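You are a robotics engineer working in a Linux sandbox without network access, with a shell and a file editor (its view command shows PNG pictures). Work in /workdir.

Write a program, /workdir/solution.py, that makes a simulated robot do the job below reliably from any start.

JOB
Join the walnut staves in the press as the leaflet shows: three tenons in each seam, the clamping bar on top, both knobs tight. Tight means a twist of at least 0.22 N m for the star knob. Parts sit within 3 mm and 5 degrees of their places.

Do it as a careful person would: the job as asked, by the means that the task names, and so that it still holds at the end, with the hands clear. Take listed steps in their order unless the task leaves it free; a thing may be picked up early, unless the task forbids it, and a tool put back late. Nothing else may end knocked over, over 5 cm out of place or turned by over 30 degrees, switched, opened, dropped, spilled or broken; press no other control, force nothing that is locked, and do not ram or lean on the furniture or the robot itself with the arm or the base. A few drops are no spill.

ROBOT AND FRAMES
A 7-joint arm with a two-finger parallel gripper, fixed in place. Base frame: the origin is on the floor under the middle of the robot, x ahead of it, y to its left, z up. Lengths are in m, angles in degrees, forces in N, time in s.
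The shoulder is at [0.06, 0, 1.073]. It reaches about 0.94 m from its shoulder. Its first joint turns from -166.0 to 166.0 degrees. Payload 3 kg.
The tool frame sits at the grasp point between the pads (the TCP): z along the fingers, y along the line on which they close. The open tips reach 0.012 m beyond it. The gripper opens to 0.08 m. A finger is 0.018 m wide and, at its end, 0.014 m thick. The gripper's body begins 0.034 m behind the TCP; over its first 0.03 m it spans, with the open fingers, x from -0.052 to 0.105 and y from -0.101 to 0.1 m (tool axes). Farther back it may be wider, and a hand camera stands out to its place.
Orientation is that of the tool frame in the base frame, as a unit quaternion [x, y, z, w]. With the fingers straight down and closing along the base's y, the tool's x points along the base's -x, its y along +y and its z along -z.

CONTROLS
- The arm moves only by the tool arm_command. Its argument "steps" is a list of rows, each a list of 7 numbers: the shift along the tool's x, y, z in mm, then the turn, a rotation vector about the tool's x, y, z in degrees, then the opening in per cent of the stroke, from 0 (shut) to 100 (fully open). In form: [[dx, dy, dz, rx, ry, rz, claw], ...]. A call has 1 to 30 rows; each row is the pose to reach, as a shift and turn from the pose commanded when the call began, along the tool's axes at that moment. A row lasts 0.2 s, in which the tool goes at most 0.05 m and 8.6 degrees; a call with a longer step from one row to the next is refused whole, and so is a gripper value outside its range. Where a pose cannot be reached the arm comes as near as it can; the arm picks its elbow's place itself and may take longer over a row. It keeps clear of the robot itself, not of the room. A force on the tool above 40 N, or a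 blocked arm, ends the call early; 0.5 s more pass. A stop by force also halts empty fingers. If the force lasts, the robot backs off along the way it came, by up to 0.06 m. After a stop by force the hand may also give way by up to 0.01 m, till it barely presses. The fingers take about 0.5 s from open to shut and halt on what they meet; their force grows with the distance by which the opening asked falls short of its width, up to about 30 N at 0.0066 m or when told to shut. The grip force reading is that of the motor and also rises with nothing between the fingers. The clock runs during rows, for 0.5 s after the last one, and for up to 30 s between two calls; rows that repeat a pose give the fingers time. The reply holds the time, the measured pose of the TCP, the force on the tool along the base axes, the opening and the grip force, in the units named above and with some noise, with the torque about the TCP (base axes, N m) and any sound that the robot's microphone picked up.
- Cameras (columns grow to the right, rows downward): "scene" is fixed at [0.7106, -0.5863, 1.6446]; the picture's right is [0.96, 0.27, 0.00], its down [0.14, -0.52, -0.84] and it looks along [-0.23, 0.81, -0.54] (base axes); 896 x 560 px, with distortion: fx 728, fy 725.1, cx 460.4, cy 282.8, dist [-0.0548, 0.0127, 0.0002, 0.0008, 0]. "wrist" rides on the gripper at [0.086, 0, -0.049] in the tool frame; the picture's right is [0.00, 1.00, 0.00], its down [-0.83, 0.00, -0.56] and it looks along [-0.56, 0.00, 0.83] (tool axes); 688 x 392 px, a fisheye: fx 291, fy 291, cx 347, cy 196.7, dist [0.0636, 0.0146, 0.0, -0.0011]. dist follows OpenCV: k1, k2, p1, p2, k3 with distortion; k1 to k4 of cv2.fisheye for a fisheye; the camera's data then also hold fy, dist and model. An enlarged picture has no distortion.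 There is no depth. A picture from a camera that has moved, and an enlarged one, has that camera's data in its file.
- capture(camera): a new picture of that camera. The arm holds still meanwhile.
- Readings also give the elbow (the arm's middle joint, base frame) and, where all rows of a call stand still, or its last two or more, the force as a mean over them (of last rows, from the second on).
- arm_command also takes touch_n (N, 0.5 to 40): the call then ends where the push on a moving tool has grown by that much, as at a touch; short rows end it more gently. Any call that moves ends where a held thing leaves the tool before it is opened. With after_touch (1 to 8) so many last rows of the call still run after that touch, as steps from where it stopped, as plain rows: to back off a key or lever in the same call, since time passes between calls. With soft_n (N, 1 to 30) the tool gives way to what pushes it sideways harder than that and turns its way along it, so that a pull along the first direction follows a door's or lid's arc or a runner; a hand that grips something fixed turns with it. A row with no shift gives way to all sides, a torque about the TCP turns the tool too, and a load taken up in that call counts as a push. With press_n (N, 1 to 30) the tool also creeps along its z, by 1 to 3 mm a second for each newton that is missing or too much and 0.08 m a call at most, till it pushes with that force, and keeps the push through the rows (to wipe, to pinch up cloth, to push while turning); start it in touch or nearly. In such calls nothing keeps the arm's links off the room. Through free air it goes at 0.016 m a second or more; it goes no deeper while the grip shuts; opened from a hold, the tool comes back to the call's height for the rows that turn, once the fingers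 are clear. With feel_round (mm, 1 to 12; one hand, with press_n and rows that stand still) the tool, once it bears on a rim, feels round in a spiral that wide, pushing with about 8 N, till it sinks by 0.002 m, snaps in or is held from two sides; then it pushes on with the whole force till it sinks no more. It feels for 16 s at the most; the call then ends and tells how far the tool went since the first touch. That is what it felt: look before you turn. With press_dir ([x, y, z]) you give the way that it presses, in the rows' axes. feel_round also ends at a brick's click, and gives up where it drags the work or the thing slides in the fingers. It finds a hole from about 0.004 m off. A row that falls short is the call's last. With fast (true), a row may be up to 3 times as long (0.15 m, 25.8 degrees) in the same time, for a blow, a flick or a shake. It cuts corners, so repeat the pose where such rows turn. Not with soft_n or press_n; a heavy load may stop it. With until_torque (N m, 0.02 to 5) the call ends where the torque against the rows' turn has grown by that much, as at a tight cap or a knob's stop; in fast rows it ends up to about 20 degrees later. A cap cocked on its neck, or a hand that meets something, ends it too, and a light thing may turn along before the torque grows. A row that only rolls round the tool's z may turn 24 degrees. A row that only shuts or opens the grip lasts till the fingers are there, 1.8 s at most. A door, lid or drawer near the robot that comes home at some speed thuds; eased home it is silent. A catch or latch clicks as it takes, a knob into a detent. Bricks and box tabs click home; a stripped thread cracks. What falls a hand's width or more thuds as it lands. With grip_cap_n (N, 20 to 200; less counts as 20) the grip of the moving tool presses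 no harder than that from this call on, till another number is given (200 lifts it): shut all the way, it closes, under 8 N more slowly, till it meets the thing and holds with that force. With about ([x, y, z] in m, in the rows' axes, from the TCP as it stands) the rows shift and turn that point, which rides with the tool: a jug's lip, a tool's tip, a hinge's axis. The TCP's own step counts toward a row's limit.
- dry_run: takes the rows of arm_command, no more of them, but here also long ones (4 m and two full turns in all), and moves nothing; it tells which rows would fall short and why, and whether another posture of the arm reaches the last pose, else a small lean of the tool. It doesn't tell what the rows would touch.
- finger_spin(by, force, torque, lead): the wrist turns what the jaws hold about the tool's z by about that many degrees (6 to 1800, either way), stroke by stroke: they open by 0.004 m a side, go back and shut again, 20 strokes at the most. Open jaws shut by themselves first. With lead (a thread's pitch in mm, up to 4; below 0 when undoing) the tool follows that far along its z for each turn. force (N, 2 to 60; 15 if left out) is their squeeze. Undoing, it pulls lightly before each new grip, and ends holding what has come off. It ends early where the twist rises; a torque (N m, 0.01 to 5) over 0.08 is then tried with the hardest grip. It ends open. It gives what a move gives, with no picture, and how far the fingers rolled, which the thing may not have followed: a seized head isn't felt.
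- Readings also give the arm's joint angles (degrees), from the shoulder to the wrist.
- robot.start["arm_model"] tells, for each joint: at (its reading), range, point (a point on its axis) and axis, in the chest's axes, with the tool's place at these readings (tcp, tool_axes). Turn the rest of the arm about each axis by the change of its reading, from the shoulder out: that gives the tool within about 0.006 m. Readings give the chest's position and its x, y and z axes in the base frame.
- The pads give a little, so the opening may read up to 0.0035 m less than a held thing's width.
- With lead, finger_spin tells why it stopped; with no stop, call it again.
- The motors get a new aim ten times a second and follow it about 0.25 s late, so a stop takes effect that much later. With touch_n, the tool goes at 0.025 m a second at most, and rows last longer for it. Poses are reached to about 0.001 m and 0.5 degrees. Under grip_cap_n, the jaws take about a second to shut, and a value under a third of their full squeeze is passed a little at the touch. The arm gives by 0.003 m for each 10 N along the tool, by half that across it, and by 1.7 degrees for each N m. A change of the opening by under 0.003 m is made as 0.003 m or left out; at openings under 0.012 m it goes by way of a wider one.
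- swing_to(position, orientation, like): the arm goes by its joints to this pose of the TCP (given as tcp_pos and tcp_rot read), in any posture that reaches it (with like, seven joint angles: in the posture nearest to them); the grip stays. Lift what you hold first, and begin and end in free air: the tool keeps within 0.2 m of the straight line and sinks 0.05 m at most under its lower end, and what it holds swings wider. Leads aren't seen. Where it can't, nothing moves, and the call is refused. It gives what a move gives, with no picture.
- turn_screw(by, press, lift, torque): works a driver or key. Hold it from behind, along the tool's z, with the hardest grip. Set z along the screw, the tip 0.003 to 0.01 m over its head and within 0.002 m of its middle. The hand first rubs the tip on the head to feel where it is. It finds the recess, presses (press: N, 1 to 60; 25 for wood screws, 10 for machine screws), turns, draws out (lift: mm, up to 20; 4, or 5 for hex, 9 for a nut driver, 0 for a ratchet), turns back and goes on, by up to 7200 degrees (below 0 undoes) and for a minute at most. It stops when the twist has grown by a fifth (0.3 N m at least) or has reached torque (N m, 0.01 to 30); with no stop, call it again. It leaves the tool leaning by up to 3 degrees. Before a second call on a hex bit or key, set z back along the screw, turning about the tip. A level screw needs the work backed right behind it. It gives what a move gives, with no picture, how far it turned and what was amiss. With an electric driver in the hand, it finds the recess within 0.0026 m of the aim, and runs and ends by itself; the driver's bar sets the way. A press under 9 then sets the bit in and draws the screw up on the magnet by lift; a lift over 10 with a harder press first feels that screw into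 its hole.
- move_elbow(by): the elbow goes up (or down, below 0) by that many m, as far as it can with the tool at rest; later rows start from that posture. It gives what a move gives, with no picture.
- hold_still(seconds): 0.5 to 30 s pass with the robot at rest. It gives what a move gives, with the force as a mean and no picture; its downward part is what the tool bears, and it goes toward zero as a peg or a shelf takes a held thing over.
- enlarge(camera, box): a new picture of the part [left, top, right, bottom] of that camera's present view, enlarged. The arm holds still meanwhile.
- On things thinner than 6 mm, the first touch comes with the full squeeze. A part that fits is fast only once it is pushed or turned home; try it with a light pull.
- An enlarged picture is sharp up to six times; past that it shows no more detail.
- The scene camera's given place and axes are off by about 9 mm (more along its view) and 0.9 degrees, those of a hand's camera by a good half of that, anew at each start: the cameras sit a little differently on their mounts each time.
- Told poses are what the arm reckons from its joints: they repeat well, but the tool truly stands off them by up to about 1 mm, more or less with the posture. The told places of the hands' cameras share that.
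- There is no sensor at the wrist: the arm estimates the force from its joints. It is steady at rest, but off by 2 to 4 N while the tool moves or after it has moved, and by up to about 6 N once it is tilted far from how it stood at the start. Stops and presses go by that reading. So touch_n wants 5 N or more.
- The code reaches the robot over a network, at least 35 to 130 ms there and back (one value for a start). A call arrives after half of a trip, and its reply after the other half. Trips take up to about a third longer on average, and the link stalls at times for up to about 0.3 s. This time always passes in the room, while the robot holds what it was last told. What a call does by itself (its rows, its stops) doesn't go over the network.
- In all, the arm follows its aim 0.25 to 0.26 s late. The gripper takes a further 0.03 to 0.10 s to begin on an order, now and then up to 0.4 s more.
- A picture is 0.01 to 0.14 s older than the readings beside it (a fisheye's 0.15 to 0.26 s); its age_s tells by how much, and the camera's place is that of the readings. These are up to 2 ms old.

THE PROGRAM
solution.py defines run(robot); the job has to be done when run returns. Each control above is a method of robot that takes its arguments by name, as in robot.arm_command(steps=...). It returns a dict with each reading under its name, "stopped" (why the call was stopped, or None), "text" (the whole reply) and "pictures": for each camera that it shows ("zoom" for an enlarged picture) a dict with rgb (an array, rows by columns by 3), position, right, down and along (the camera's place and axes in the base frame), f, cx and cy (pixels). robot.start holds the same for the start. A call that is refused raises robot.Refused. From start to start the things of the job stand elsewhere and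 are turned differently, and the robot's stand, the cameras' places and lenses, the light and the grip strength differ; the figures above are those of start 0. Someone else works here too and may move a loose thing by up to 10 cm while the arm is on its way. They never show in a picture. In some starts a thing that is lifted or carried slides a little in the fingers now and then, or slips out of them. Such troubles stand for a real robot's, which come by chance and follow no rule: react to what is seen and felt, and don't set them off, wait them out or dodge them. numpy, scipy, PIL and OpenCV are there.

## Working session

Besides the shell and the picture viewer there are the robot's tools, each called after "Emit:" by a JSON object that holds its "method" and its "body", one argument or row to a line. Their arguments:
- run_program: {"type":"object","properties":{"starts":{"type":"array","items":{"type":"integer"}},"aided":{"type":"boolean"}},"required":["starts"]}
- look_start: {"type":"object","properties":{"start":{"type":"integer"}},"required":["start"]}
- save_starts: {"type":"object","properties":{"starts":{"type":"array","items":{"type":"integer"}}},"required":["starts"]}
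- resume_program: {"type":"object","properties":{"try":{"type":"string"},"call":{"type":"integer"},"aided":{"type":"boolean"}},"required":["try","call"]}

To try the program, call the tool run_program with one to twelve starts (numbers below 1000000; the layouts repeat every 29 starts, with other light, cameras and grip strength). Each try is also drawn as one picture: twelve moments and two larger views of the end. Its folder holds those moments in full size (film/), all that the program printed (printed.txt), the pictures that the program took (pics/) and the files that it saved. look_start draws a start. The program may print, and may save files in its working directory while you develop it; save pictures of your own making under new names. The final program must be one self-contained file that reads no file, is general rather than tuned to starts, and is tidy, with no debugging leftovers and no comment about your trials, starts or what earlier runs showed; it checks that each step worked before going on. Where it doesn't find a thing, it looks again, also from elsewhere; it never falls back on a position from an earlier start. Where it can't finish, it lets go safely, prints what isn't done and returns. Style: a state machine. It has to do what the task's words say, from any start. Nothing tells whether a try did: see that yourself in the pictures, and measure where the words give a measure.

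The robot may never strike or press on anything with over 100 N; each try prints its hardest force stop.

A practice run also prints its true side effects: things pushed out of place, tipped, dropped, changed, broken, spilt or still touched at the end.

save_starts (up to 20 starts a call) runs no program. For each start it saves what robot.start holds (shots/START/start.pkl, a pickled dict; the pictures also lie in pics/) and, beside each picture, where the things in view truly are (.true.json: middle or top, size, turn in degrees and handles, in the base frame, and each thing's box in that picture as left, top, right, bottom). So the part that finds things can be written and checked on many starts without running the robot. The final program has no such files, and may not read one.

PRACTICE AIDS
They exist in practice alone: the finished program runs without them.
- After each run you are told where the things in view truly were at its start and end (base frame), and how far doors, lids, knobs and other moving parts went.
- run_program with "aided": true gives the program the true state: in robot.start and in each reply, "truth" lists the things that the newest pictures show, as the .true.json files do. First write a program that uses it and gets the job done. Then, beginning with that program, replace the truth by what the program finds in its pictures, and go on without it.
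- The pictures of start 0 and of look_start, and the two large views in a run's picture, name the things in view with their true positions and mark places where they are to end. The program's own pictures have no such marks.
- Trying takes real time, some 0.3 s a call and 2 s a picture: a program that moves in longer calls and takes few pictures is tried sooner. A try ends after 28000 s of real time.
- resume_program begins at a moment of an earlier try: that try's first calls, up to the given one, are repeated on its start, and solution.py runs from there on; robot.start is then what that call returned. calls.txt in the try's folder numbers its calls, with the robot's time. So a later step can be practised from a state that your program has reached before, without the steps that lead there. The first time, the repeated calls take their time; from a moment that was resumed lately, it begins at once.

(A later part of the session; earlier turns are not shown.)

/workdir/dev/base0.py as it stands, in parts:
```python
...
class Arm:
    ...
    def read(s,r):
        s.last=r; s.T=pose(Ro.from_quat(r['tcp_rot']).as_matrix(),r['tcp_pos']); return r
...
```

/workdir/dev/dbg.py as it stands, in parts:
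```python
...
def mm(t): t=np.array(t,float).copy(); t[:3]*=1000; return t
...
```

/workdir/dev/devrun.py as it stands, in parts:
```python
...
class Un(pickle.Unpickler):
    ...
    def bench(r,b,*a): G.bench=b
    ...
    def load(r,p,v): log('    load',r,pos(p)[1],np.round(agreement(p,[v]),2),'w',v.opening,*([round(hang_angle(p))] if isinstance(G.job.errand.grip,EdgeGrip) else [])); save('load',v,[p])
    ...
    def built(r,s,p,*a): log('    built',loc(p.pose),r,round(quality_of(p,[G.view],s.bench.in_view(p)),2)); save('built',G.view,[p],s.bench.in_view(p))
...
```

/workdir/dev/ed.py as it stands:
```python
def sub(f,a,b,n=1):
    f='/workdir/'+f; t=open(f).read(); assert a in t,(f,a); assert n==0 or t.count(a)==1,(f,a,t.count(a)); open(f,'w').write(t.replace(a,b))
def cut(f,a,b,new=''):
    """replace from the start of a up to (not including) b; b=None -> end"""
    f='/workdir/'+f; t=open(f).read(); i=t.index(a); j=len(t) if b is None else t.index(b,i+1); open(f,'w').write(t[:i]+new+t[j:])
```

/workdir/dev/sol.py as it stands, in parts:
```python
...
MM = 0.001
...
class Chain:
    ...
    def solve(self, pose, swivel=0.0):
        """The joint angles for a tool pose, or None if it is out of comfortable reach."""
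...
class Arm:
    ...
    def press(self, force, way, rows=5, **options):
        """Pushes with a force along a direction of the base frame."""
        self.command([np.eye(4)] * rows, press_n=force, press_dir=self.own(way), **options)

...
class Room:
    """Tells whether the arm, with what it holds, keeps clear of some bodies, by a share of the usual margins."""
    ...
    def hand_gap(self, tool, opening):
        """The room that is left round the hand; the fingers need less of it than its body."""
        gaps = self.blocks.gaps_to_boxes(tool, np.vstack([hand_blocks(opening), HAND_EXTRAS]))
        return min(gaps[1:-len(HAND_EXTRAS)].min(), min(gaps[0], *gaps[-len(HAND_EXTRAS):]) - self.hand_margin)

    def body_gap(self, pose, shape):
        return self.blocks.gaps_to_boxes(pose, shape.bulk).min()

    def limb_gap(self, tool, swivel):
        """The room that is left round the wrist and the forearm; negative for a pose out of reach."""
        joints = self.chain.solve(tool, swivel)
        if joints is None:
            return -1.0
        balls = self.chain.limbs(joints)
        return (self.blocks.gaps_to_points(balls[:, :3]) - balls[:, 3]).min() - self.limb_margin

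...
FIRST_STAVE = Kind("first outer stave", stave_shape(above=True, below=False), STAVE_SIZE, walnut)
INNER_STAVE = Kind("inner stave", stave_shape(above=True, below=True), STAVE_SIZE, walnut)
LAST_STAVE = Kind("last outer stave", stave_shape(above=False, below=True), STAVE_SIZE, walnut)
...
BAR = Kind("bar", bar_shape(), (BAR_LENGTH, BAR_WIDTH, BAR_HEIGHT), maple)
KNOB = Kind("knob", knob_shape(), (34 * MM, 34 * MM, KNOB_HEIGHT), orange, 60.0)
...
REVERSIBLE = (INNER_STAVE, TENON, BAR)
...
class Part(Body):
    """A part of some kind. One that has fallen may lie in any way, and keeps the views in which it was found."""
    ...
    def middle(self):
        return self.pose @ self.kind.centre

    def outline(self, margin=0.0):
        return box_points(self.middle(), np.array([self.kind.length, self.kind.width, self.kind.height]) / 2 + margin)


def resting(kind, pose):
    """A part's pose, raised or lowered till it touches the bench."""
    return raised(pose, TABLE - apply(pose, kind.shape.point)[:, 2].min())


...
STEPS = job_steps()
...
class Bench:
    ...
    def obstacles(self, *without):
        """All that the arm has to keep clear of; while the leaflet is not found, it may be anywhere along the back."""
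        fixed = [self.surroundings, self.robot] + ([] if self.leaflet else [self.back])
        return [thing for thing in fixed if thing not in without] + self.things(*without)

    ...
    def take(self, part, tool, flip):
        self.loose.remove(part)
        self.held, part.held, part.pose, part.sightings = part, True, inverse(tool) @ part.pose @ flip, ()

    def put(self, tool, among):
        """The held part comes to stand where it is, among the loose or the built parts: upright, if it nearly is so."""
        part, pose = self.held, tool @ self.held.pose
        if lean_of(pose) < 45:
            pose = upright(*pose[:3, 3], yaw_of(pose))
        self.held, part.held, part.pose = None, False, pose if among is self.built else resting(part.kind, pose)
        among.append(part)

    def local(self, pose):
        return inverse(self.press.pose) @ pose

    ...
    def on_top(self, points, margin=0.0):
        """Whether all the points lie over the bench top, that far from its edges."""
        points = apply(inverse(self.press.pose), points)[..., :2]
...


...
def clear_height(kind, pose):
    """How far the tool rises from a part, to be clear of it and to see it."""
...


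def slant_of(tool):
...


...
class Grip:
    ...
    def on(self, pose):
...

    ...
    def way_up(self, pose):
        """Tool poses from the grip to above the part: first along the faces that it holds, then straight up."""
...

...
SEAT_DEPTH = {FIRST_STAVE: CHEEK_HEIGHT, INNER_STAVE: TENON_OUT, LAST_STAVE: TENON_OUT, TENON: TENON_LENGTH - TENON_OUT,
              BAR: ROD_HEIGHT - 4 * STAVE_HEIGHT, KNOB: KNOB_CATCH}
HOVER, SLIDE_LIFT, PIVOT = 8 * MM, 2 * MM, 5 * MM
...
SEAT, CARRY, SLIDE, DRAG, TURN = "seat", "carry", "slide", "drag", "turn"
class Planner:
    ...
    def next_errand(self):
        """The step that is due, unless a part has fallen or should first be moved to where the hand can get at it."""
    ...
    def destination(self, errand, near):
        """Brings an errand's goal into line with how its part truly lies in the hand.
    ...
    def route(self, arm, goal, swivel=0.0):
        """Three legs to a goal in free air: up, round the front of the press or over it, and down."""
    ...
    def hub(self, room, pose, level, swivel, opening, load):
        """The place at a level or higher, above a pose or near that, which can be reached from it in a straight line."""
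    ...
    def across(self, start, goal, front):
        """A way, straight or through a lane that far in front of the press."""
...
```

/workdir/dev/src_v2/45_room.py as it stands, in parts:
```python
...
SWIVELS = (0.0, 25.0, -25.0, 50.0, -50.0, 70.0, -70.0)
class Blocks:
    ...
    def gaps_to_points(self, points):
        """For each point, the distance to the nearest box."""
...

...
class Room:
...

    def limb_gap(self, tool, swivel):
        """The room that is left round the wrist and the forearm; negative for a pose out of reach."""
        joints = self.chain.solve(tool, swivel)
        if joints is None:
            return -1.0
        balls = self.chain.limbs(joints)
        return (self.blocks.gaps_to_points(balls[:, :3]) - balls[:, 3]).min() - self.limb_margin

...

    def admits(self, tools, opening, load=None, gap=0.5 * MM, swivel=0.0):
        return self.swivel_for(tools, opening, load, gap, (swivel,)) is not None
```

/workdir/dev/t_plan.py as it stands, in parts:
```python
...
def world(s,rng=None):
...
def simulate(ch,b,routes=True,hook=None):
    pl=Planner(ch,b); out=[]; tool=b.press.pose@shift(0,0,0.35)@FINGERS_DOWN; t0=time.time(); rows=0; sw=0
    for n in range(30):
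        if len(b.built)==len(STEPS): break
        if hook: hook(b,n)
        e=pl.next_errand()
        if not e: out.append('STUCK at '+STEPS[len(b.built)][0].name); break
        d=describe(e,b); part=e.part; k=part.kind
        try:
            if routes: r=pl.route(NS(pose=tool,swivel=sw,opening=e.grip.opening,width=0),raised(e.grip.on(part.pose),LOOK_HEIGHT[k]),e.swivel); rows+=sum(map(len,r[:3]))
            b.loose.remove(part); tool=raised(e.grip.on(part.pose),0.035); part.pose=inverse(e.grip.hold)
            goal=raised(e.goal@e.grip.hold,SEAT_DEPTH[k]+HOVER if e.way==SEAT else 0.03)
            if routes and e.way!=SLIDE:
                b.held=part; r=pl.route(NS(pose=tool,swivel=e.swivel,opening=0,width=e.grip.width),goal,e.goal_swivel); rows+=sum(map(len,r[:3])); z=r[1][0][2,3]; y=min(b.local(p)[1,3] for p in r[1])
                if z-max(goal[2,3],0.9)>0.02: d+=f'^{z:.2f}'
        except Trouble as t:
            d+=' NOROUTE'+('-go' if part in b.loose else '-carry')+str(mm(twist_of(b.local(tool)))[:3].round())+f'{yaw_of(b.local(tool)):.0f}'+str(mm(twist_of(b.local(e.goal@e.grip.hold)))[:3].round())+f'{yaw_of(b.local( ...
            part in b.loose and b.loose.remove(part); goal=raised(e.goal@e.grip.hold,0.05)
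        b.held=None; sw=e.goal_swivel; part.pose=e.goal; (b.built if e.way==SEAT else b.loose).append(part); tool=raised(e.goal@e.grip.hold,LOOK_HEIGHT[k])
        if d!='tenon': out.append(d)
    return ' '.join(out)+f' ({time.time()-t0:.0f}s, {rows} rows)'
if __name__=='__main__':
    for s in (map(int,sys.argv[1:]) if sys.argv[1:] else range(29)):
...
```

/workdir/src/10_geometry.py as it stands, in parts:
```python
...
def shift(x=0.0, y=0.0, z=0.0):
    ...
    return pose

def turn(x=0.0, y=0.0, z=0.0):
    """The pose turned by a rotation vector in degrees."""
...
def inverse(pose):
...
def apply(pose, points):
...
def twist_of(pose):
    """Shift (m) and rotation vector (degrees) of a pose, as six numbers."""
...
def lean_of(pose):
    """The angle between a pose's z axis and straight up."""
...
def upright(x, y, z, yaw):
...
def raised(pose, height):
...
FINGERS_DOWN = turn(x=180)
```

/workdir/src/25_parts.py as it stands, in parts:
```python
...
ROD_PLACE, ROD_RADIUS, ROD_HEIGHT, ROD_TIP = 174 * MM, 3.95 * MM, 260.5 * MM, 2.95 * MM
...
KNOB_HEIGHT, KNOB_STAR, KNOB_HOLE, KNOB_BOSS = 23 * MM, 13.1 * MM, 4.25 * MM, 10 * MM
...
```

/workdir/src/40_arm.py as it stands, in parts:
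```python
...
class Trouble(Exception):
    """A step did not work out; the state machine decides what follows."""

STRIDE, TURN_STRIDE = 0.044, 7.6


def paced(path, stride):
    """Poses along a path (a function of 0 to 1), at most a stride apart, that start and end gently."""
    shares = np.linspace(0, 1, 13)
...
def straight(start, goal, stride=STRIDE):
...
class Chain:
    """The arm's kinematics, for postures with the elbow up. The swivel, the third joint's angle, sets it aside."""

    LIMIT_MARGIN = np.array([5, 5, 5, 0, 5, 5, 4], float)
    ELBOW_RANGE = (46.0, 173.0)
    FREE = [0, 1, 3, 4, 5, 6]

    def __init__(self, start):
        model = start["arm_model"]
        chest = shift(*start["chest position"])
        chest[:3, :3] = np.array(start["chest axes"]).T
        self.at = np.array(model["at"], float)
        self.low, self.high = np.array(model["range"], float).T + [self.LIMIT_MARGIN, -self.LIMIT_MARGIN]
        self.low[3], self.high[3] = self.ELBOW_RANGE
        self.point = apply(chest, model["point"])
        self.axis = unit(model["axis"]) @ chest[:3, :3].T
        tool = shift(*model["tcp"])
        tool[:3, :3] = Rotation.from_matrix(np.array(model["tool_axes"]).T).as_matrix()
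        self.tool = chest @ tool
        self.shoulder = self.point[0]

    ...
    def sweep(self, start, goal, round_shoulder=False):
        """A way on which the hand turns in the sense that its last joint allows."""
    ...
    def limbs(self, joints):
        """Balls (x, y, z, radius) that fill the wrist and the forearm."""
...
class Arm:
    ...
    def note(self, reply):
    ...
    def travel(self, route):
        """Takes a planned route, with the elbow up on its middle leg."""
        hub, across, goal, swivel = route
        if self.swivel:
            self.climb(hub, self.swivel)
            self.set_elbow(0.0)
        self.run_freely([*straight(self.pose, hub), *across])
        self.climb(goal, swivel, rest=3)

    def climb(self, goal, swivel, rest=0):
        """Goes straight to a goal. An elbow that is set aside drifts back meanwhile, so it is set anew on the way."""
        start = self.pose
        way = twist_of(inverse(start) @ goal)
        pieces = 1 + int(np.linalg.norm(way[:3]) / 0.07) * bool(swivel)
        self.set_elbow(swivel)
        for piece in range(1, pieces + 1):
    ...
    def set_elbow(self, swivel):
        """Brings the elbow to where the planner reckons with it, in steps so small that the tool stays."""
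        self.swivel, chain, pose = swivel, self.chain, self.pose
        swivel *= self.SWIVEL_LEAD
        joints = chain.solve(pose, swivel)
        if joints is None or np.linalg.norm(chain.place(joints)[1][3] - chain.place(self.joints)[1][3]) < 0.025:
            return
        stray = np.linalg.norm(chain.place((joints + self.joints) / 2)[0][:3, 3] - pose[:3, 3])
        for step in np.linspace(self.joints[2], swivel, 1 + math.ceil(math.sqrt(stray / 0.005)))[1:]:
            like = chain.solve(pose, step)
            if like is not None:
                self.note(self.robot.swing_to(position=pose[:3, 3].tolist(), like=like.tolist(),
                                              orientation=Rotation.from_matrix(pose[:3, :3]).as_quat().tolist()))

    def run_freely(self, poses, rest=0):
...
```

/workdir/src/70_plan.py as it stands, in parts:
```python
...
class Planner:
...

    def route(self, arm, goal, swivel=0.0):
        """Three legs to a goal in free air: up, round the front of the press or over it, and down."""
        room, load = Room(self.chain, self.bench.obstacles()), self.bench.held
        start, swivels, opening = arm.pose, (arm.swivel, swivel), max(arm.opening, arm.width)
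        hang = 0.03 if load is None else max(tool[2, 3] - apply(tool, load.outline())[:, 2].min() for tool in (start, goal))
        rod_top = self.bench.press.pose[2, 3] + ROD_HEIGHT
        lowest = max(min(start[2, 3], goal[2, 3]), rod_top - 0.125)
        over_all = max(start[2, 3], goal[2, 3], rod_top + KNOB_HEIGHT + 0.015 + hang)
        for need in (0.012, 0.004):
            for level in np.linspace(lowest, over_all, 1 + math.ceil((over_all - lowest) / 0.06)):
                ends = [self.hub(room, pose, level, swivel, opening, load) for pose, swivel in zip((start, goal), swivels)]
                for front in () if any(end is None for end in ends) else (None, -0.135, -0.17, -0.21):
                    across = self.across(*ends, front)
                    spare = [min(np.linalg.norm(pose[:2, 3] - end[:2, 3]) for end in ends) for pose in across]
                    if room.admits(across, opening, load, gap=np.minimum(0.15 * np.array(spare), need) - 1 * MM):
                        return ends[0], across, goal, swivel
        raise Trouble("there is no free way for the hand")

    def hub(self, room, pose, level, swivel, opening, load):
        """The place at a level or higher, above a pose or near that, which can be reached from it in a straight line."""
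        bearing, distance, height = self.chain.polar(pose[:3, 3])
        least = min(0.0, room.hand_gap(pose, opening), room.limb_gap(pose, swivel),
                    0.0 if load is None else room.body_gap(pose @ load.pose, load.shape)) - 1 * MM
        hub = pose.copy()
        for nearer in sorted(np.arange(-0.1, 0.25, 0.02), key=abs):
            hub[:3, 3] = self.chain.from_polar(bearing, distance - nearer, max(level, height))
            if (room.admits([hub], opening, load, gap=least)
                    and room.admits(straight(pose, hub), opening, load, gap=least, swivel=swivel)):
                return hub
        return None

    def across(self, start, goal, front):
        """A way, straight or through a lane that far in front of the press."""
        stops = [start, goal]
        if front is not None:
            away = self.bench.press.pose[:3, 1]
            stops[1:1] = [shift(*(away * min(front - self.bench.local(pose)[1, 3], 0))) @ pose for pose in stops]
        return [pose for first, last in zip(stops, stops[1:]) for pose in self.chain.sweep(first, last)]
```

View /workdir/runs/021_start4/film.png

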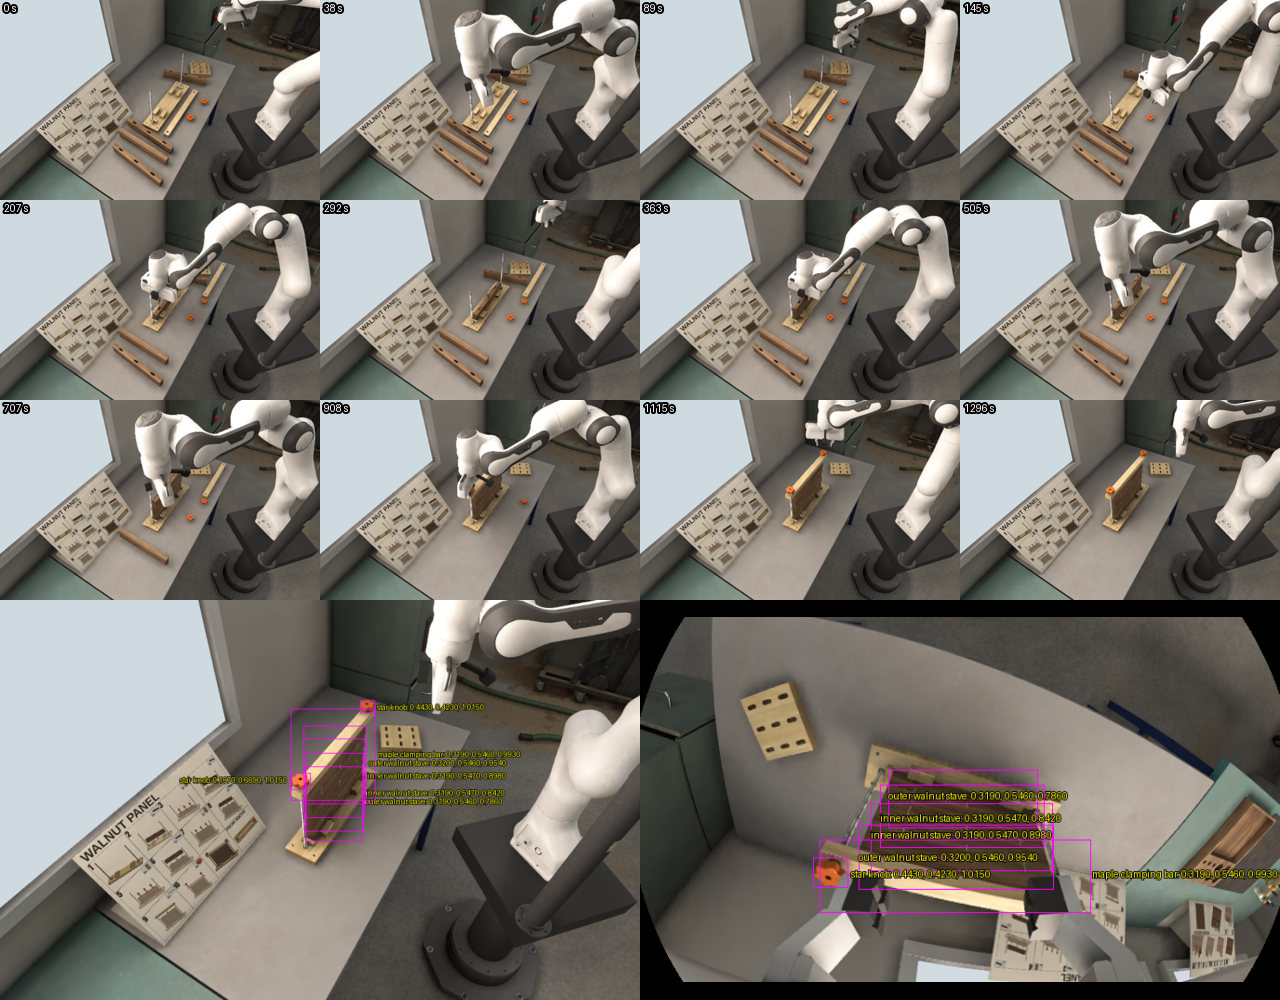

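```bash
cd /workdir; cat > dev/t_fall.py <<'P'
# offline: fallen parts at random places
from t_plan import *
def built_to(b,step):
    for i in range(step):
        kind,place=STEPS[i]; p=[q for q in b.loose if q.kind is kind][0]; b.loose.remove(p); p.pose=b.press.pose@place; b.built.append(p)
def L6(b,p): return str(mm(twist_of(b.local(p)))[:3].round().astype(int).tolist())+f'l{lean_of(p):.0f}'
def play(ch,b,part,step):
    pl=Planner(ch,b); out=[]; tool=b.press.pose@shift(0,-0.1,0.35)@FINGERS_DOWN; sw=0
    for n in range(6):
        t0=time.time(); e=pl.next_errand()
        if not e: out.append('STUCK'); break
        if e.part is not part and not part.sightings and lean_of(part.pose)<5: out.append('ok'); break
        g=e.grip; p=e.part
        d=f'{e.way}({p.kind.name[:3]} sl{slant_of(g.on(p.pose)):.0f} r{getattr(g,"risk",g.cost):.1f} m{e.margins}'
        try:
            pl.route(NS(pose=tool,swivel=sw,opening=g.opening,width=0),g.way_up(p.pose)[-1],e.swivel)
            if e.way==DRAG:
                p.pose=resting(p.kind,e.goal); tool=raised(g.on(p.pose),0.06); sw=e.swivel; d+=' '+L6(b,p.pose)
            else:
                tool=raised(g.on(p.pose),0.03); b.take(p,g.on(p.pose)@inverse(g.lean),g.flip)
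                if e.way!=SLIDE: pl.destination(e,tool)
                goal=raised(e.goal@inverse(p.pose),SEAT_DEPTH[p.kind]+2*HOVER if e.way==SEAT else 0.04)
                if e.way!=SLIDE: pl.route(NS(pose=tool,swivel=e.swivel,opening=0,width=g.width),goal,e.goal_swivel)
                d+=f' sl{slant_of(goal):.0f} '+L6(b,e.goal); sw=e.goal_swivel
                if e.way==SEAT: out.append(d+f' {time.time()-t0:.0f}s) ok'); break
                b.put(e.goal@inverse(p.pose),b.loose); tool=raised(goal,clear_height(p.kind,p.pose)-0.04)
                if lean_of(p.pose)>135 and p.kind in REVERSIBLE: p.pose=p.pose@p.kind.turned_over
                p.sightings=[1] if lean_of(p.pose)>5 else ()
        except Trouble as t: out.append(d+f' TROUBLE {t})'); break
        out.append(d+f' {time.time()-t0:.0f}s)')
    return ' '.join(out)
CASES={'side':(INNER_STAVE,4,turn(x=90)),'lastside':(LAST_STAVE,12,turn(x=90)),'firstflip':(FIRST_STAVE,0,turn(x=180)),'lastflip':(LAST_STAVE,12,turn(x=180)),
       'bar':(BAR,13,turn(x=90)),'bar0':(BAR,0,turn(x=90)),'knobflip':(KNOB,14,turn(x=180)),'knobedge':(KNOB,14,turn(y=108)),'knobtilt':(KNOB,15,turn(y=42))}
if __name__=='__main__':
  rng=np.random.default_rng(int(sys.argv[2]))
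  for name in sys.argv[1].split(','):
    kind,step,tilt=CASES[name]
    for s in rng.choice(29,int(sys.argv[3]),replace=False):
        ch,b=world(s); built_to(b,step)
        if step<13 and kind is not BAR:
            bar=[q for q in b.loose if q.kind is BAR][0]; bar.pose=resting(BAR,b.press.pose@shift(0,-0.15))
        part=[q for q in b.loose if q.kind is kind][0]; b.loose.remove(part); room=Room(ch,b.obstacles(b.surroundings))
        while True:
            pose=resting(kind,b.press.pose@upright(rng.uniform(-0.45,0.45),rng.uniform(-0.22,0.2),0,rng.uniform(0,360))@tilt@inverse(kind.centre))
            if room.body_gap(pose,kind.shape)>0.002 and b.on_top(Part(kind,pose).outline()): break
        part.pose=pose; part.sightings=[1]; b.loose.append(part)
        print(name,s,L6(b,part.middle()),f'gap{room.body_gap(pose,kind.shape)*1000:.0f}',play(ch,b,part,step),flush=True)
P
(timeout 560 python3 dev/t_fall.py side,lastside,firstflip,lastflip 1 3 > /tmp/f1.txt 2>&1 &); timeout 560 python3 dev/t_fall.py bar,bar0,knobflip,knobedge,knobtilt 2 3 > /tmp/f2.txt 2>&1; sleep 5; cat /tmp/f1.txt /tmp/f2.txt
```

```text
side 14 [325, 148, -6]l90 gap33 turn(inn sl22 r1.3 m1.0 sl68 [338, 153, 132]l90 2s) turn(inn sl68 r0.0 m1.0 TROUBLE there is no free way for the hand)
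side 12 [-281, -55, -6]l90 gap36 carry(kno sl14 r2.2 m1.0 sl12 [-160, -200, 5]l0 10s) seat(inn sl0 r0.0 m1.0 sl0 [0, 0, 112]l0 6s) ok
side 21 [-124, 100, -6]l90 gap8 drag(inn sl15 r8.0 m0.3 [-102, 82, -6]l90 1s) turn(inn sl12 r4.3 m1.0 sl78 [-80, 158, 132]l90 1s) turn(inn sl79 r5.4 m1.0 sl12 [-65, 129, -18]l180 1s) seat(inn sl0 r0.0 m1.0 sl0 [0, 0, 112]l0 0s) ok
lastside 12 [407, -155, -6]l90 gap2 turn(las sl22 r3.3 m1.0 sl68 [372, 100, 132]l90 2s) turn(las sl83 r8.7 m1.0 sl8 [497, 87, 38]l0 5s) seat(las sl0 r0.0 m1.0 sl0 [0, 0, 224]l0 5s) ok
lastside 3 [154, 135, -6]l90 gap32 turn(las sl8 r3.3 m1.0 sl82 [280, 68, 132]l90 1s) turn(las sl90 r0.0 m1.0 sl90 [280, 31, 132]l90 0s) turn(las sl71 r5.4 m1.0 sl22 [295, 75, 38]l0 1s) seat(las sl0 r0.0 m1.0 sl0 [0, 0, 224]l0 4s) ok
lastside 27 [-419, -40, -6]l90 gap44 turn(las sl22 r1.3 m1.0 sl68 [-388, -14, 132]l90 0s) turn(las sl90 r0.0 m1.0 TROUBLE there is no free way for the hand)
firstflip 7 [418, 51, 10]l180 gap8 turn(fir sl22 r0.0 m1.0 sl68 [400, 128, 132]l90 2s) turn(fir sl90 r0.0 m1.0 TROUBLE there is no free way for the hand)
firstflip 4 [-136, 97, 10]l180 gap4 turn(fir sl22 r1.9 m1.0 sl68 [-68, 130, 132]l90 0s) turn(fir sl90 r0.0 m1.0 TROUBLE there is no free way for the hand)
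firstflip 27 [68, 186, 10]l180 gap34 turn(fir sl22 r0.0 m1.0 sl68 [31, 211, 132]l90 1s) turn(fir sl90 r0.0 m1.0 TROUBLE there is no free way for the hand)
lastflip 24 [-397, 49, 10]l180 gap46 turn(las sl22 r1.0 m1.0 TROUBLE there is no free way for the hand)
lastflip 0 [281, 191, 10]l180 gap17 turn(las sl25 r4.5 m1.0 sl68 [292, -80, 132]l90 1s) turn(las sl90 r5.4 m1.0 sl0 [329, -92, 38]l0 0s) seat(las sl0 r0.0 m1.0 sl0 [0, 0, 224]l0 0s) ok
lastflip 26 [402, 184, 10]l180 gap65 turn(las sl22 r0.0 m1.0 sl68 [400, 218, 132]l90 0s) turn(las sl90 r0.0 m1.0 sl90 [497, 149, 132]l90 1s) turn(las sl90 r0.0 m1.0 TROUBLE there is no free way for the hand)
bar 7 [296, -11, -2]l90 gap8 turn(bar sl22 r1.0 m1.0 sl68 [293, 59, 177]l90 3s) turn(bar sl58 r2.8 m1.0 sl32 [280, -200, 4]l0 1s) ok
bar 3 [239, -49, -2]l90 gap22 turn(bar sl22 r1.0 m1.0 sl68 [276, -59, 177]l90 1s) seat(bar sl90 r1.4 m1.0 sl0 [0, 0, 246]l0 1s) ok
bar 22 [-406, -56, -2]l90 gap57 turn(bar sl22 r0.0 m1.0 sl68 [-399, -125, 177]l90 0s) seat(bar sl90 r2.6 m1.0 sl0 [0, 0, 246]l0 2s) ok
bar0 15 [369, 184, -2]l90 gap44 turn(bar sl22 r0.0 m1.0 sl68 [378, 180, 177]l90 1s) turn(bar sl58 r1.8 m1.0 sl32 [389, 204, 4]l0 0s) ok
bar0 21 [95, 186, -2]l90 gap51 turn(bar sl22 r0.0 m1.0 sl68 [49, 163, 177]l90 1s) turn(bar sl58 r2.8 m1.0 sl32 [95, 186, 4]l0 1s) ok
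bar0 27 [421, 176, -2]l90 gap48 turn(bar sl25 r2.6 m1.0 TROUBLE there is no free way for the hand)
knobflip 28 [-372, -23, -7]l180 gap140 turn(kno sl50 r-0.5 m1.0 sl22 [-361, -17, 1]l108 23s) seat(kno sl0 r0.0 m1.0 sl0 [-174, 0, 276]l0 6s) ok
knobflip 11 [-233, -156, -7]l180 gap81 turn(kno sl50 r-0.5 m1.0 sl22 [-224, -139, 1]l108 19s) seat(kno sl0 r0.0 m1.0 sl0 [-174, 0, 276]l0 6s) ok
knobflip 17 [62, 183, -7]l180 gap109 seat(kno sl0 r0.0 m1.0 sl0 [-174, 0, 276]l0 1s) ok
knobedge 18 [-209, -111, 5]l108 gap40 seat(kno sl0 r0.0 m1.0 sl0 [-174, 0, 276]l0 8s) ok
knobedge 21 [-312, -2, 5]l108 gap83 seat(kno sl0 r0.0 m1.0 sl0 [-174, 0, 276]l0 9s) ok
knobedge 2 [-6, 164, 5]l108 gap97 seat(kno sl0 r0.0 m1.0 sl0 [-174, 0, 276]l0 10s) ok
knobtilt 24 [-391, 128, -3]l42 gap6 STUCK
knobtilt 23 [-437, 111, -3]l42 gap24 STUCK
knobtilt 11 [367, -106, -3]l42 gap41 seat(kno sl42 r0.0 m1.0 sl0 [174, 0, 276]l0 0s) ok
```

```bash
cd /workdir; cat > dev/t_fall_dbg.py <<'P'
import t_fall, traceback
from t_fall import *
orig=Planner.route
def route(self,arm,goal,swivel=0.0):
    try: return orig(self,arm,goal,swivel)
    except Trouble:
        b=self.bench; ch=self.chain
        print('   FAIL held',b.held is not None,'from',np.round(mm(twist_of(b.local(arm.pose)))),'sw',arm.swivel,'J',np.round(ch.solve(arm.pose,arm.swivel)) if ch.solve(arm.pose,arm.swivel) is not None else None,'\n        to',np.round(mm(twist_of(b.local(goal)))),'sw',swivel,'J',np.round(ch.solve(goal,swivel)) if ch.solve(goal,swivel) is not None else None)
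        room=Room(ch,b.obstacles()); op=max(arm.opening,arm.width)
        for lv in (0.9,1.0,1.1,1.2):
            ends=[self.hub(room,p,lv,s,op,b.held) for p,s in ((arm.pose,arm.swivel),(goal,swivel))]
            msg=[e is not None for e in ends]
            if all(msg):
                ac=self.across(*ends,None); msg=''.join('x' if ch.solve(p) is None else 'h' if room.hand_gap(p,op)<0 else 'l' if room.limb_gap(p,0)<0 else 'b' if b.held and room.body_gap(p@b.held.pose,b.held.shape)<0 else '.' for p in ac)
            print('      ',lv,msg)
        raise
Planner.route=route
exec(open('dev/t_fall.py').read().split("if __name__=='__main__':")[1].replace('\n  ','\n'))
P
timeout 560 python3 dev/t_fall_dbg.py side,lastside,firstflip,lastflip 1 3 2>&1 | grep -B6 TROUBLE | cut -c1-220
```

```text
   FAIL held False from [364. 144. 372. -76.  91.  51.] sw 0.0 J [  27.   14.    0.  104.  125.    9. -128.] 
        to [353. 150. 372.  10. 112.  -7.] sw -50.0 J [ 74.  41. -50.  82. -40.  71. 102.]
       0.9 ...xx.........
       1.0 ...xx.........
       1.1 ...xx.........
       1.2 ..............
side 14 [325, 148, -6]l90 gap33 turn(inn sl22 r1.3 m1.0 sl68 [338, 153, 132]l90 2s) turn(inn sl68 r0.0 m1.0 TROUBLE there is no free way for the hand)
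--
   FAIL held True from [-404.  -51.  162.  -86.  -57.  -86.] sw 0.0 J [101.  55.   0.  80. -97.  83. -46.] 
        to [-428.  -80.  172.  127.    0. -127.] sw 0.0 J [  79.   44.    0.   97.  117.   69. -145.]
       0.9 .....xxxxxxxxxxxxxllllllll..
       1.0 .......xxxxxxxxxlllllllll...
       1.1 ...........xxxxx.lllllll....
       1.2 ...........xxxxx............
lastside 27 [-419, -40, -6]l90 gap44 turn(las sl22 r1.3 m1.0 sl68 [-388, -14, 132]l90 0s) turn(las sl90 r0.0 m1.0 TROUBLE there is no free way for the hand)
   FAIL held True from [400.  88. 162. -69.  69.  69.] sw 0.0 J [  10.   39.    0.  106.  140.   62. -158.] 
        to [427.  90. 172. -43. -82. -43.] sw 0.0 J [ 1. 53.  0. 81. 97. 82. 45.]
       0.9 ...xxxxxxxxxxxxxxxxxxxxxxxxx.....
       1.0 ...xxxxxxxxxxxxxxxxxxxxxxxxl.....
       1.1 ...xxxxxxxxxxxxxxxxxxxxxxxll.....
       1.2 ...xxxxxxxxxxxxxxxxxxxxxllll.....
firstflip 7 [418, 51, 10]l180 gap8 turn(fir sl22 r0.0 m1.0 sl68 [400, 128, 132]l90 2s) turn(fir sl90 r0.0 m1.0 TROUBLE there is no free way for the hand)
   FAIL held True from [-40. 134. 162. -69. -69. -69.] sw 0.0 J [  69.   37.    0.  108. -152.   59.  -16.] 
        to [ -44.  160.  172. -127.   -0.  127.] sw 0.0 J [  48.   59.    0.   70.   92.   87. -129.]
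       0.9 ..hhllllllhxxxxxxxxxxxxxxl...
       1.0 ..hh...llllxxxxxxxxxxxxx.....
       1.1 ...........xxxxxxxxxxx.......
       1.2 ...........xxxxxx............
firstflip 4 [-136, 97, 10]l180 gap4 turn(fir sl22 r1.9 m1.0 sl68 [-68, 130, 132]l90 1s) turn(fir sl90 r0.0 m1.0 TROUBLE there is no free way for the hand)
   FAIL held False from [  70.  200.  372. -141.   19.   95.] sw 50.0 J [ 14.  62.  50.  47.  26.  71. -88.] 
        to [ 59. 207. 372. -80. -61. -80.] sw -25.0 J [  69.   34.  -25.   83. -138.   26.  -24.]
       0.9 .xxxxxxxxxxxxxx...........
       1.0 .xxxxxxxxxxxxxx...........
       1.1 .xxxxxxxxxxxxxx...........
       1.2 xxxxxxxxxxxxxxxx..........
firstflip 27 [68, 186, 10]l180 gap34 turn(fir sl22 r0.0 m1.0 sl68 [31, 211, 132]l90 1s) turn(fir sl90 r0.0 m1.0 TROUBLE there is no free way for the hand)
   FAIL held True from [-364.   59.   52.   23. -156.    4.] sw 0.0 J [81. 69.  0. 49. 25. 57. 96.] 
        to [-334.   82.  207.  140.   21.  -95.] sw 0.0 J [  70.   57.    0.   59.   73.   73. -113.]
       0.9 .xxxxxxxxx................hh.
       1.0 xxxxxxxxxx...................
       1.1 ..xxxxxxxx...................
       1.2 .xxxxxxxxxx..................
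lastflip 24 [-397, 49, 10]l180 gap46 turn(las sl22 r1.0 m1.0 TROUBLE there is no free way for the hand)
--
   FAIL held False from [457. 150. 372. 126.  -3. 126.] sw 0.0 J [ 32.  44.   0.  69. -94.  81. -66.] 
        to [469. 154. 372. -68.  70.  68.] sw 0.0 J [  15.   29.    0.   90.  133.   39. -140.]
       0.9 .....xxxxxxxxxxxxhhhhhhhhhh..
       1.0 .....xxxxxxxxxxxxhhhhhhhhhh..
       1.1 .....xxxxxxxxxxxxhhhhhhhhhh..
       1.2 .....xxxxxxxxxxxxl...........
lastflip 26 [402, 184, 10]l180 gap65 turn(las sl22 r0.0 m1.0 sl68 [400, 218, 132]l90 1s) turn(las sl90 r0.0 m1.0 sl90 [497, 149, 132]l90 1s) turn(las sl90 r0.0 m1.0 TROUBLE there is no free way for the hand)
```

```bash
cd /workdir; python3 - <<'P'
import pickle,numpy as np
st=pickle.load(open('shots/0/start.pkl','rb')); print(st['arm_model']['range'])
P
cat dev/ed.py
```

```text
[[-164.0, 164.0], [-99.0, 99.0], [-164.0, 164.0], [6.0, 174.0], [-164.0, 164.0], [-33.0, 179.0], [-209.0, 119.0]]
def sub(f,a,b,n=1):
    f='/workdir/'+f; t=open(f).read(); assert a in t,(f,a); assert n==0 or t.count(a)==1,(f,a,t.count(a)); open(f,'w').write(t.replace(a,b))
def cut(f,a,b,new=''):
    """replace from the start of a up to (not including) b; b=None -> end"""
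    f='/workdir/'+f; t=open(f).read(); i=t.index(a); j=len(t) if b is None else t.index(b,i+1); open(f,'w').write(t[:i]+new+t[j:])
```

```bash
cd /workdir
PYTHONPATH=dev python3 - <<'P'
from ed import *
sub('src/40_arm.py','''        hub, across, goal, swivel = route
        if self.swivel:
            self.climb(hub, self.swivel)
            self.set_elbow(0.0)
        self.run_freely([*straight(self.pose, hub), *across])
        self.climb(goal, swivel, rest=3)
''','''        if self.swivel:
            self.climb(route.hub, self.swivel)
            self.set_elbow(0.0)
        self.run_freely([*straight(self.pose, route.hub), *route.poses])
        for joints in route.postures:
            self.swing(self.chain.place(joints)[0], joints)
        self.climb(route.goal, route.swivel, rest=3)

    def swing(self, pose, joints):
        self.note(self.robot.swing_to(position=pose[:3, 3].tolist(), like=joints.tolist(),
                                      orientation=Rotation.from_matrix(pose[:3, :3]).as_quat().tolist()))
''')
sub('src/40_arm.py','''                self.note(self.robot.swing_to(position=pose[:3, 3].tolist(), like=like.tolist(),
                                              orientation=Rotation.from_matrix(pose[:3, :3]).as_quat().tolist()))
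''','''                self.swing(pose, like)
''')
sub('src/40_arm.py','''STRIDE, TURN_STRIDE = 0.044, 7.6
''','''STRIDE, TURN_STRIDE = 0.044, 7.6

# Up to a hub, on through poses of the tool or postures of the arm, and down to the goal with a swivel.
Route = collections.namedtuple("Route", "hub poses postures goal swivel")
''')
sub('src/40_arm.py','''    ELBOW_RANGE = (46.0, 173.0)
''','''    ELBOW_RANGE, LEAST_WRIST_BEND = (46.0, 173.0), 12.0
''')
sub('src/40_arm.py','''        self.low[3], self.high[3] = self.ELBOW_RANGE
''','''        self.low[3], self.high[3], self.low[5] = *self.ELBOW_RANGE, self.LEAST_WRIST_BEND
''')
cut('src/45_room.py','    def limb_gap(self, tool, swivel):','    def admits(','''    def limb_gap(self, joints):
        """The room that is left round the wrist and the forearm; negative for a pose out of reach, which has no joints."""
        if joints is None:
            return -1.0
        balls = self.chain.limbs(joints)
        return (self.blocks.gaps_to_points(balls[:, :3]) - balls[:, 3]).min() - self.limb_margin

    def fits_hand(self, tool, opening, load, gap):
        return self.hand_gap(tool, opening) >= gap and (load is None or self.body_gap(tool @ load.pose, load.shape) >= gap)

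    def fits_posture(self, joints, opening, load, gap):
        return self.fits_hand(self.chain.place(joints)[0], opening, load, gap) and self.limb_gap(joints) >= gap

    def swivel_for(self, tools, opening, load=None, gap=0.5 * MM, swivels=SWIVELS):
        """A swivel with which all the tool poses are in reach and leave the gap (one, or one for each); else None."""
        tests = list(zip(tools, np.broadcast_to(gap, len(tools))))
        if all(self.fits_hand(tool, opening, load, gap) for tool, gap in tests):
            for swivel in swivels:
                if all(self.limb_gap(self.chain.solve(tool, swivel)) >= min(gap, 5 * MM) for tool, gap in tests):
                    return swivel
        return None

''')
cut('src/70_plan.py','    def route(self, arm','    def hub(','''    def route(self, arm, goal, swivel=0.0):
        """A route to a goal in free air, as low as may be. A hand that is nearer level than upright goes by the joints."""
        room, load = Room(self.chain, self.bench.obstacles()), self.bench.held
        ends, swivels, opening = (arm.pose, goal), (arm.swivel, swivel), max(arm.opening, arm.width)
        hang = 0.03 if load is None else max(tool[2, 3] - apply(tool, load.outline())[:, 2].min() for tool in ends)
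        rod_top, heights = self.bench.press.pose[2, 3] + ROD_HEIGHT, [tool[2, 3] for tool in ends]
        lowest, over_all = max(min(heights), rod_top - 0.125), max(*heights, rod_top + KNOB_HEIGHT + 0.015 + hang)
        ways = [(self.across, 0.012), (self.across, 0.004)] * (max(map(slant_of, ends)) < 50) + [(self.by_joints, 0.012)]
        for (way, gap), level in itertools.product(ways, np.linspace(lowest, over_all, 1 + math.ceil((over_all - lowest) / 0.06))):
            hubs = [self.hub(room, tool, level, swivel, opening, load) for tool, swivel in zip(ends, swivels)]
            leg = all(hub is not None for hub in hubs) and way(room, hubs, opening, load, gap)
            if leg:
                return Route(hubs[0], *leg, goal, swivel)
        raise Trouble("there is no free way for the hand")

''')
sub('src/70_plan.py','room.limb_gap(pose, swivel),','room.limb_gap(self.chain.solve(pose, swivel)),')
cut('src/70_plan.py','    def across(self, start, goal, front):',None,'''    def across(self, room, hubs, opening, load, gap):
        """The poses of a free way between two hubs, straight or through a lane in front of the press."""
        away = self.bench.press.pose[:3, 1]
        for lane in (math.inf, -0.135, -0.17, -0.21):
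            turns = [shift(*away * min(lane - self.bench.local(hub)[1, 3], 0)) @ hub for hub in hubs if lane < 0]
            poses = [pose for leg in itertools.pairwise([hubs[0], *turns, hubs[1]]) for pose in self.chain.sweep(*leg)]
            spare = [min(np.linalg.norm(pose[:2, 3] - hub[:2, 3]) for hub in hubs) for pose in poses]
            if room.admits(poses, opening, load, gap=np.minimum(0.15 * np.array(spare), gap) - 1 * MM):
                return poses, []
        return None

    def by_joints(self, room, hubs, opening, load, gap):
        """The postures of a free way between two hubs, on which the shoulder raises the arm as far as need be."""
        first, last = map(self.chain.solve, hubs)
        shares = np.linspace(0, 1, 1 + 5 * max(3, math.ceil(np.abs(last - first).max() / 25)))[:, None]
        for rise in (0, 12, 24, 36, 48):
            postures = first + (last - first) * shares - rise * np.sin(np.pi * shares) * np.eye(7)[1]
            if all(room.fits_posture(joints, opening, load, gap) for joints in postures):
                return [], postures[::5]
        return None
''')
sub('dev/t_plan.py','rows+=sum(map(len,r[:3]))\n','rows+=len(r.poses)\n')
sub('dev/t_plan.py',"rows+=sum(map(len,r[:3])); z=r[1][0][2,3]; y=min(b.local(p)[1,3] for p in r[1])","rows+=len(r.poses); z=r.hub[2,3]; d+='J'*bool(len(r.postures))")
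sub('dev/t_fall.py',"'knobflip':(KNOB,14,turn(x=180)),'knobedge':(KNOB,14,","'knobflip':(KNOB,15,turn(x=180)),'knobedge':(KNOB,15,")
P
python3 --version; ./build.sh
(timeout 560 python3 dev/t_fall.py side,lastside,firstflip,lastflip 1 3 > /tmp/f1.txt 2>&1 &); timeout 560 python3 dev/t_fall.py bar,bar0,knobflip,knobedge,knobtilt 2 3 > /tmp/f2.txt 2>&1; sleep 5; cat /tmp/f1.txt /tmp/f2.txt
```

```text
Python 3.13.15
side 14 [325, 148, -6]l90 gap33 turn(inn sl22 r1.3 m1.0 sl68 [338, 153, 132]l90 2s) turn(inn sl68 r0.0 m1.0 TROUBLE there is no free way for the hand)
side 12 [-281, -55, -6]l90 gap36 carry(kno sl14 r2.2 m1.0 sl12 [-160, -200, 5]l0 10s) seat(inn sl0 r0.0 m1.0 sl0 [0, 0, 112]l0 6s) ok
side 21 [-124, 100, -6]l90 gap8 drag(inn sl15 r8.0 m0.3 [-102, 82, -6]l90 1s) turn(inn sl12 r4.3 m1.0 sl78 [-80, 158, 132]l90 0s) turn(inn sl79 r5.4 m1.0 sl12 [-65, 129, -18]l180 0s) seat(inn sl0 r0.0 m1.0 sl0 [0, 0, 112]l0 0s) ok
lastside 12 [407, -155, -6]l90 gap2 turn(las sl22 r3.3 m1.0 sl68 [372, 100, 132]l90 2s) turn(las sl83 r8.7 m1.0 sl8 [497, 87, 38]l0 5s) seat(las sl0 r0.0 m1.0 sl0 [0, 0, 224]l0 5s) ok
lastside 3 [154, 135, -6]l90 gap32 turn(las sl8 r3.3 m1.0 sl82 [280, 68, 132]l90 1s) turn(las sl90 r0.0 m1.0 sl90 [280, 31, 132]l90 0s) turn(las sl71 r5.4 m1.0 sl22 [295, 75, 38]l0 0s) seat(las sl0 r0.0 m1.0 sl0 [0, 0, 224]l0 4s) ok
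lastside 27 [-419, -40, -6]l90 gap44 turn(las sl22 r1.3 m1.0 sl68 [-388, -14, 132]l90 0s) turn(las sl90 r0.0 m1.0 sl90 [-468, -80, 132]l90 1s) turn(las sl90 r0.0 m1.0 sl90 [-498, -116, 132]l90 0s) turn(las sl71 r5.4 m1.0 sl22 [-458, -96, 38]l0 0s) seat(las sl0 r0.0 m1.0 sl0 [0, 0, 224]l0 0s) ok
firstflip 7 [418, 51, 10]l180 gap8 turn(fir sl22 r0.0 m1.0 sl68 [400, 128, 132]l90 2s) turn(fir sl90 r0.0 m1.0 sl90 [404, 123, 132]l90 0s) turn(fir sl90 r0.0 m1.0 sl90 [440, 128, 132]l90 1s) turn(fir sl90 r0.0 m1.0 sl90 [519, 63, 132]l90 1s) turn(fir sl90 r0.0 m1.0 sl90 [512, 108, 132]l90 0s) turn(fir sl90 r0.0 m1.0 sl90 [519, 82, 132]l90 1s)
firstflip 4 [-136, 97, 10]l180 gap4 turn(fir sl22 r1.9 m1.0 sl68 [-68, 130, 132]l90 0s) turn(fir sl90 r0.0 m1.0 sl90 [-40, 188, 132]l90 1s) turn(fir sl90 r0.0 m1.0 sl90 [-18, 132, 132]l90 0s) turn(fir sl68 r1.0 m1.0 TROUBLE there is no free way for the hand)
firstflip 27 [68, 186, 10]l180 gap34 turn(fir sl22 r0.0 m1.0 sl68 [31, 211, 132]l90 0s) turn(fir sl90 r0.0 m1.0 sl90 [185, 161, 132]l90 0s) turn(fir sl90 r0.0 m1.0 sl90 [292, 130, 132]l90 0s) turn(fir sl78 r0.0 m1.0 sl12 [340, 130, 38]l0 1s) seat(fir sl0 r0.0 m1.0 sl0 [0, 0, 56]l0 1s) ok
lastflip 24 [-397, 49, 10]l180 gap46 turn(las sl22 r1.0 m1.0 sl68 [-372, 71, 132]l90 1s) turn(las sl90 r0.0 m1.0 sl90 [-480, 68, 132]l90 1s) turn(las sl90 r0.0 m1.0 sl90 [-488, 42, 132]l90 0s) turn(las sl90 r0.0 m1.0 sl90 [-498, 15, 132]l90 0s) turn(las sl90 r0.0 m1.0 sl90 [-518, -32, 132]l90 1s) turn(las sl90 r0.0 m1.0 sl90 [-479, -5, 132]l90 0s)
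lastflip 0 [281, 191, 10]l180 gap17 turn(las sl25 r4.5 m1.0 sl68 [292, -80, 132]l90 1s) turn(las sl90 r5.4 m1.0 sl0 [329, -92, 38]l0 0s) seat(las sl0 r0.0 m1.0 sl0 [0, 0, 224]l0 0s) ok
lastflip 26 [402, 184, 10]l180 gap65 turn(las sl22 r0.0 m1.0 sl68 [400, 218, 132]l90 1s) turn(las sl90 r0.0 m1.0 sl90 [497, 149, 132]l90 1s) turn(las sl90 r0.0 m1.0 sl90 [480, 188, 132]l90 0s) turn(las sl90 r0.0 m1.0 sl90 [508, 160, 132]l90 0s) turn(las sl90 r0.0 m1.0 sl90 [315, 172, 132]l90 0s) turn(las sl69 r3.6 m1.0 sl22 [402, 165, 38]l0 0s)
bar 7 [296, -11, -2]l90 gap8 turn(bar sl22 r1.0 m1.0 sl68 [293, 59, 177]l90 3s) turn(bar sl59 r5.4 m1.0 sl32 [325, 99, 4]l0 1s) ok
bar 3 [239, -49, -2]l90 gap22 turn(bar sl22 r1.0 m1.0 sl68 [276, -59, 177]l90 1s) seat(bar sl90 r1.4 m1.0 sl0 [0, 0, 246]l0 0s) ok
bar 22 [-406, -56, -2]l90 gap57 turn(bar sl22 r0.0 m1.0 sl68 [-399, -125, 177]l90 0s) seat(bar sl90 r2.6 m1.0 sl0 [0, 0, 246]l0 1s) ok
bar0 15 [369, 184, -2]l90 gap44 turn(bar sl22 r0.0 m1.0 sl68 [378, 180, 177]l90 1s) turn(bar sl58 r1.8 m1.0 sl32 [389, 204, 4]l0 0s) ok
bar0 21 [95, 186, -2]l90 gap51 turn(bar sl22 r0.0 m1.0 sl68 [49, 163, 177]l90 1s) turn(bar sl58 r2.8 m1.0 sl32 [95, 186, 4]l0 1s) ok
bar0 27 [421, 176, -2]l90 gap48 turn(bar sl25 r2.6 m1.0 sl68 [429, 190, 177]l90 1s) turn(bar sl62 r6.2 m1.0 sl32 [240, 160, 4]l0 7s) carry(bar sl0 r1.0 m1.0 sl0 [327, 110, 4]l0 5s) ok
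knobflip 28 [-372, -23, -7]l180 gap140 turn(kno sl50 r-0.5 m1.0 sl22 [-361, -17, 1]l108 21s) STUCK
knobflip 11 [-233, -156, -7]l180 gap81 turn(kno sl50 r-0.5 m1.0 sl22 [-214, -135, 1]l108 15s) STUCK
knobflip 17 [62, 183, -7]l180 gap109 STUCK
knobedge 18 [-209, -111, 5]l108 gap40 STUCK
knobedge 21 [-312, -2, 5]l108 gap83 STUCK
knobedge 2 [-6, 164, 5]l108 gap97 STUCK
knobtilt 24 [-391, 128, -3]l42 gap6 STUCK
knobtilt 23 [-437, 111, -3]l42 gap24 STUCK
knobtilt 11 [367, -106, -3]l42 gap41 seat(kno sl42 r0.0 m1.0 TROUBLE there is no free way for the hand)
```

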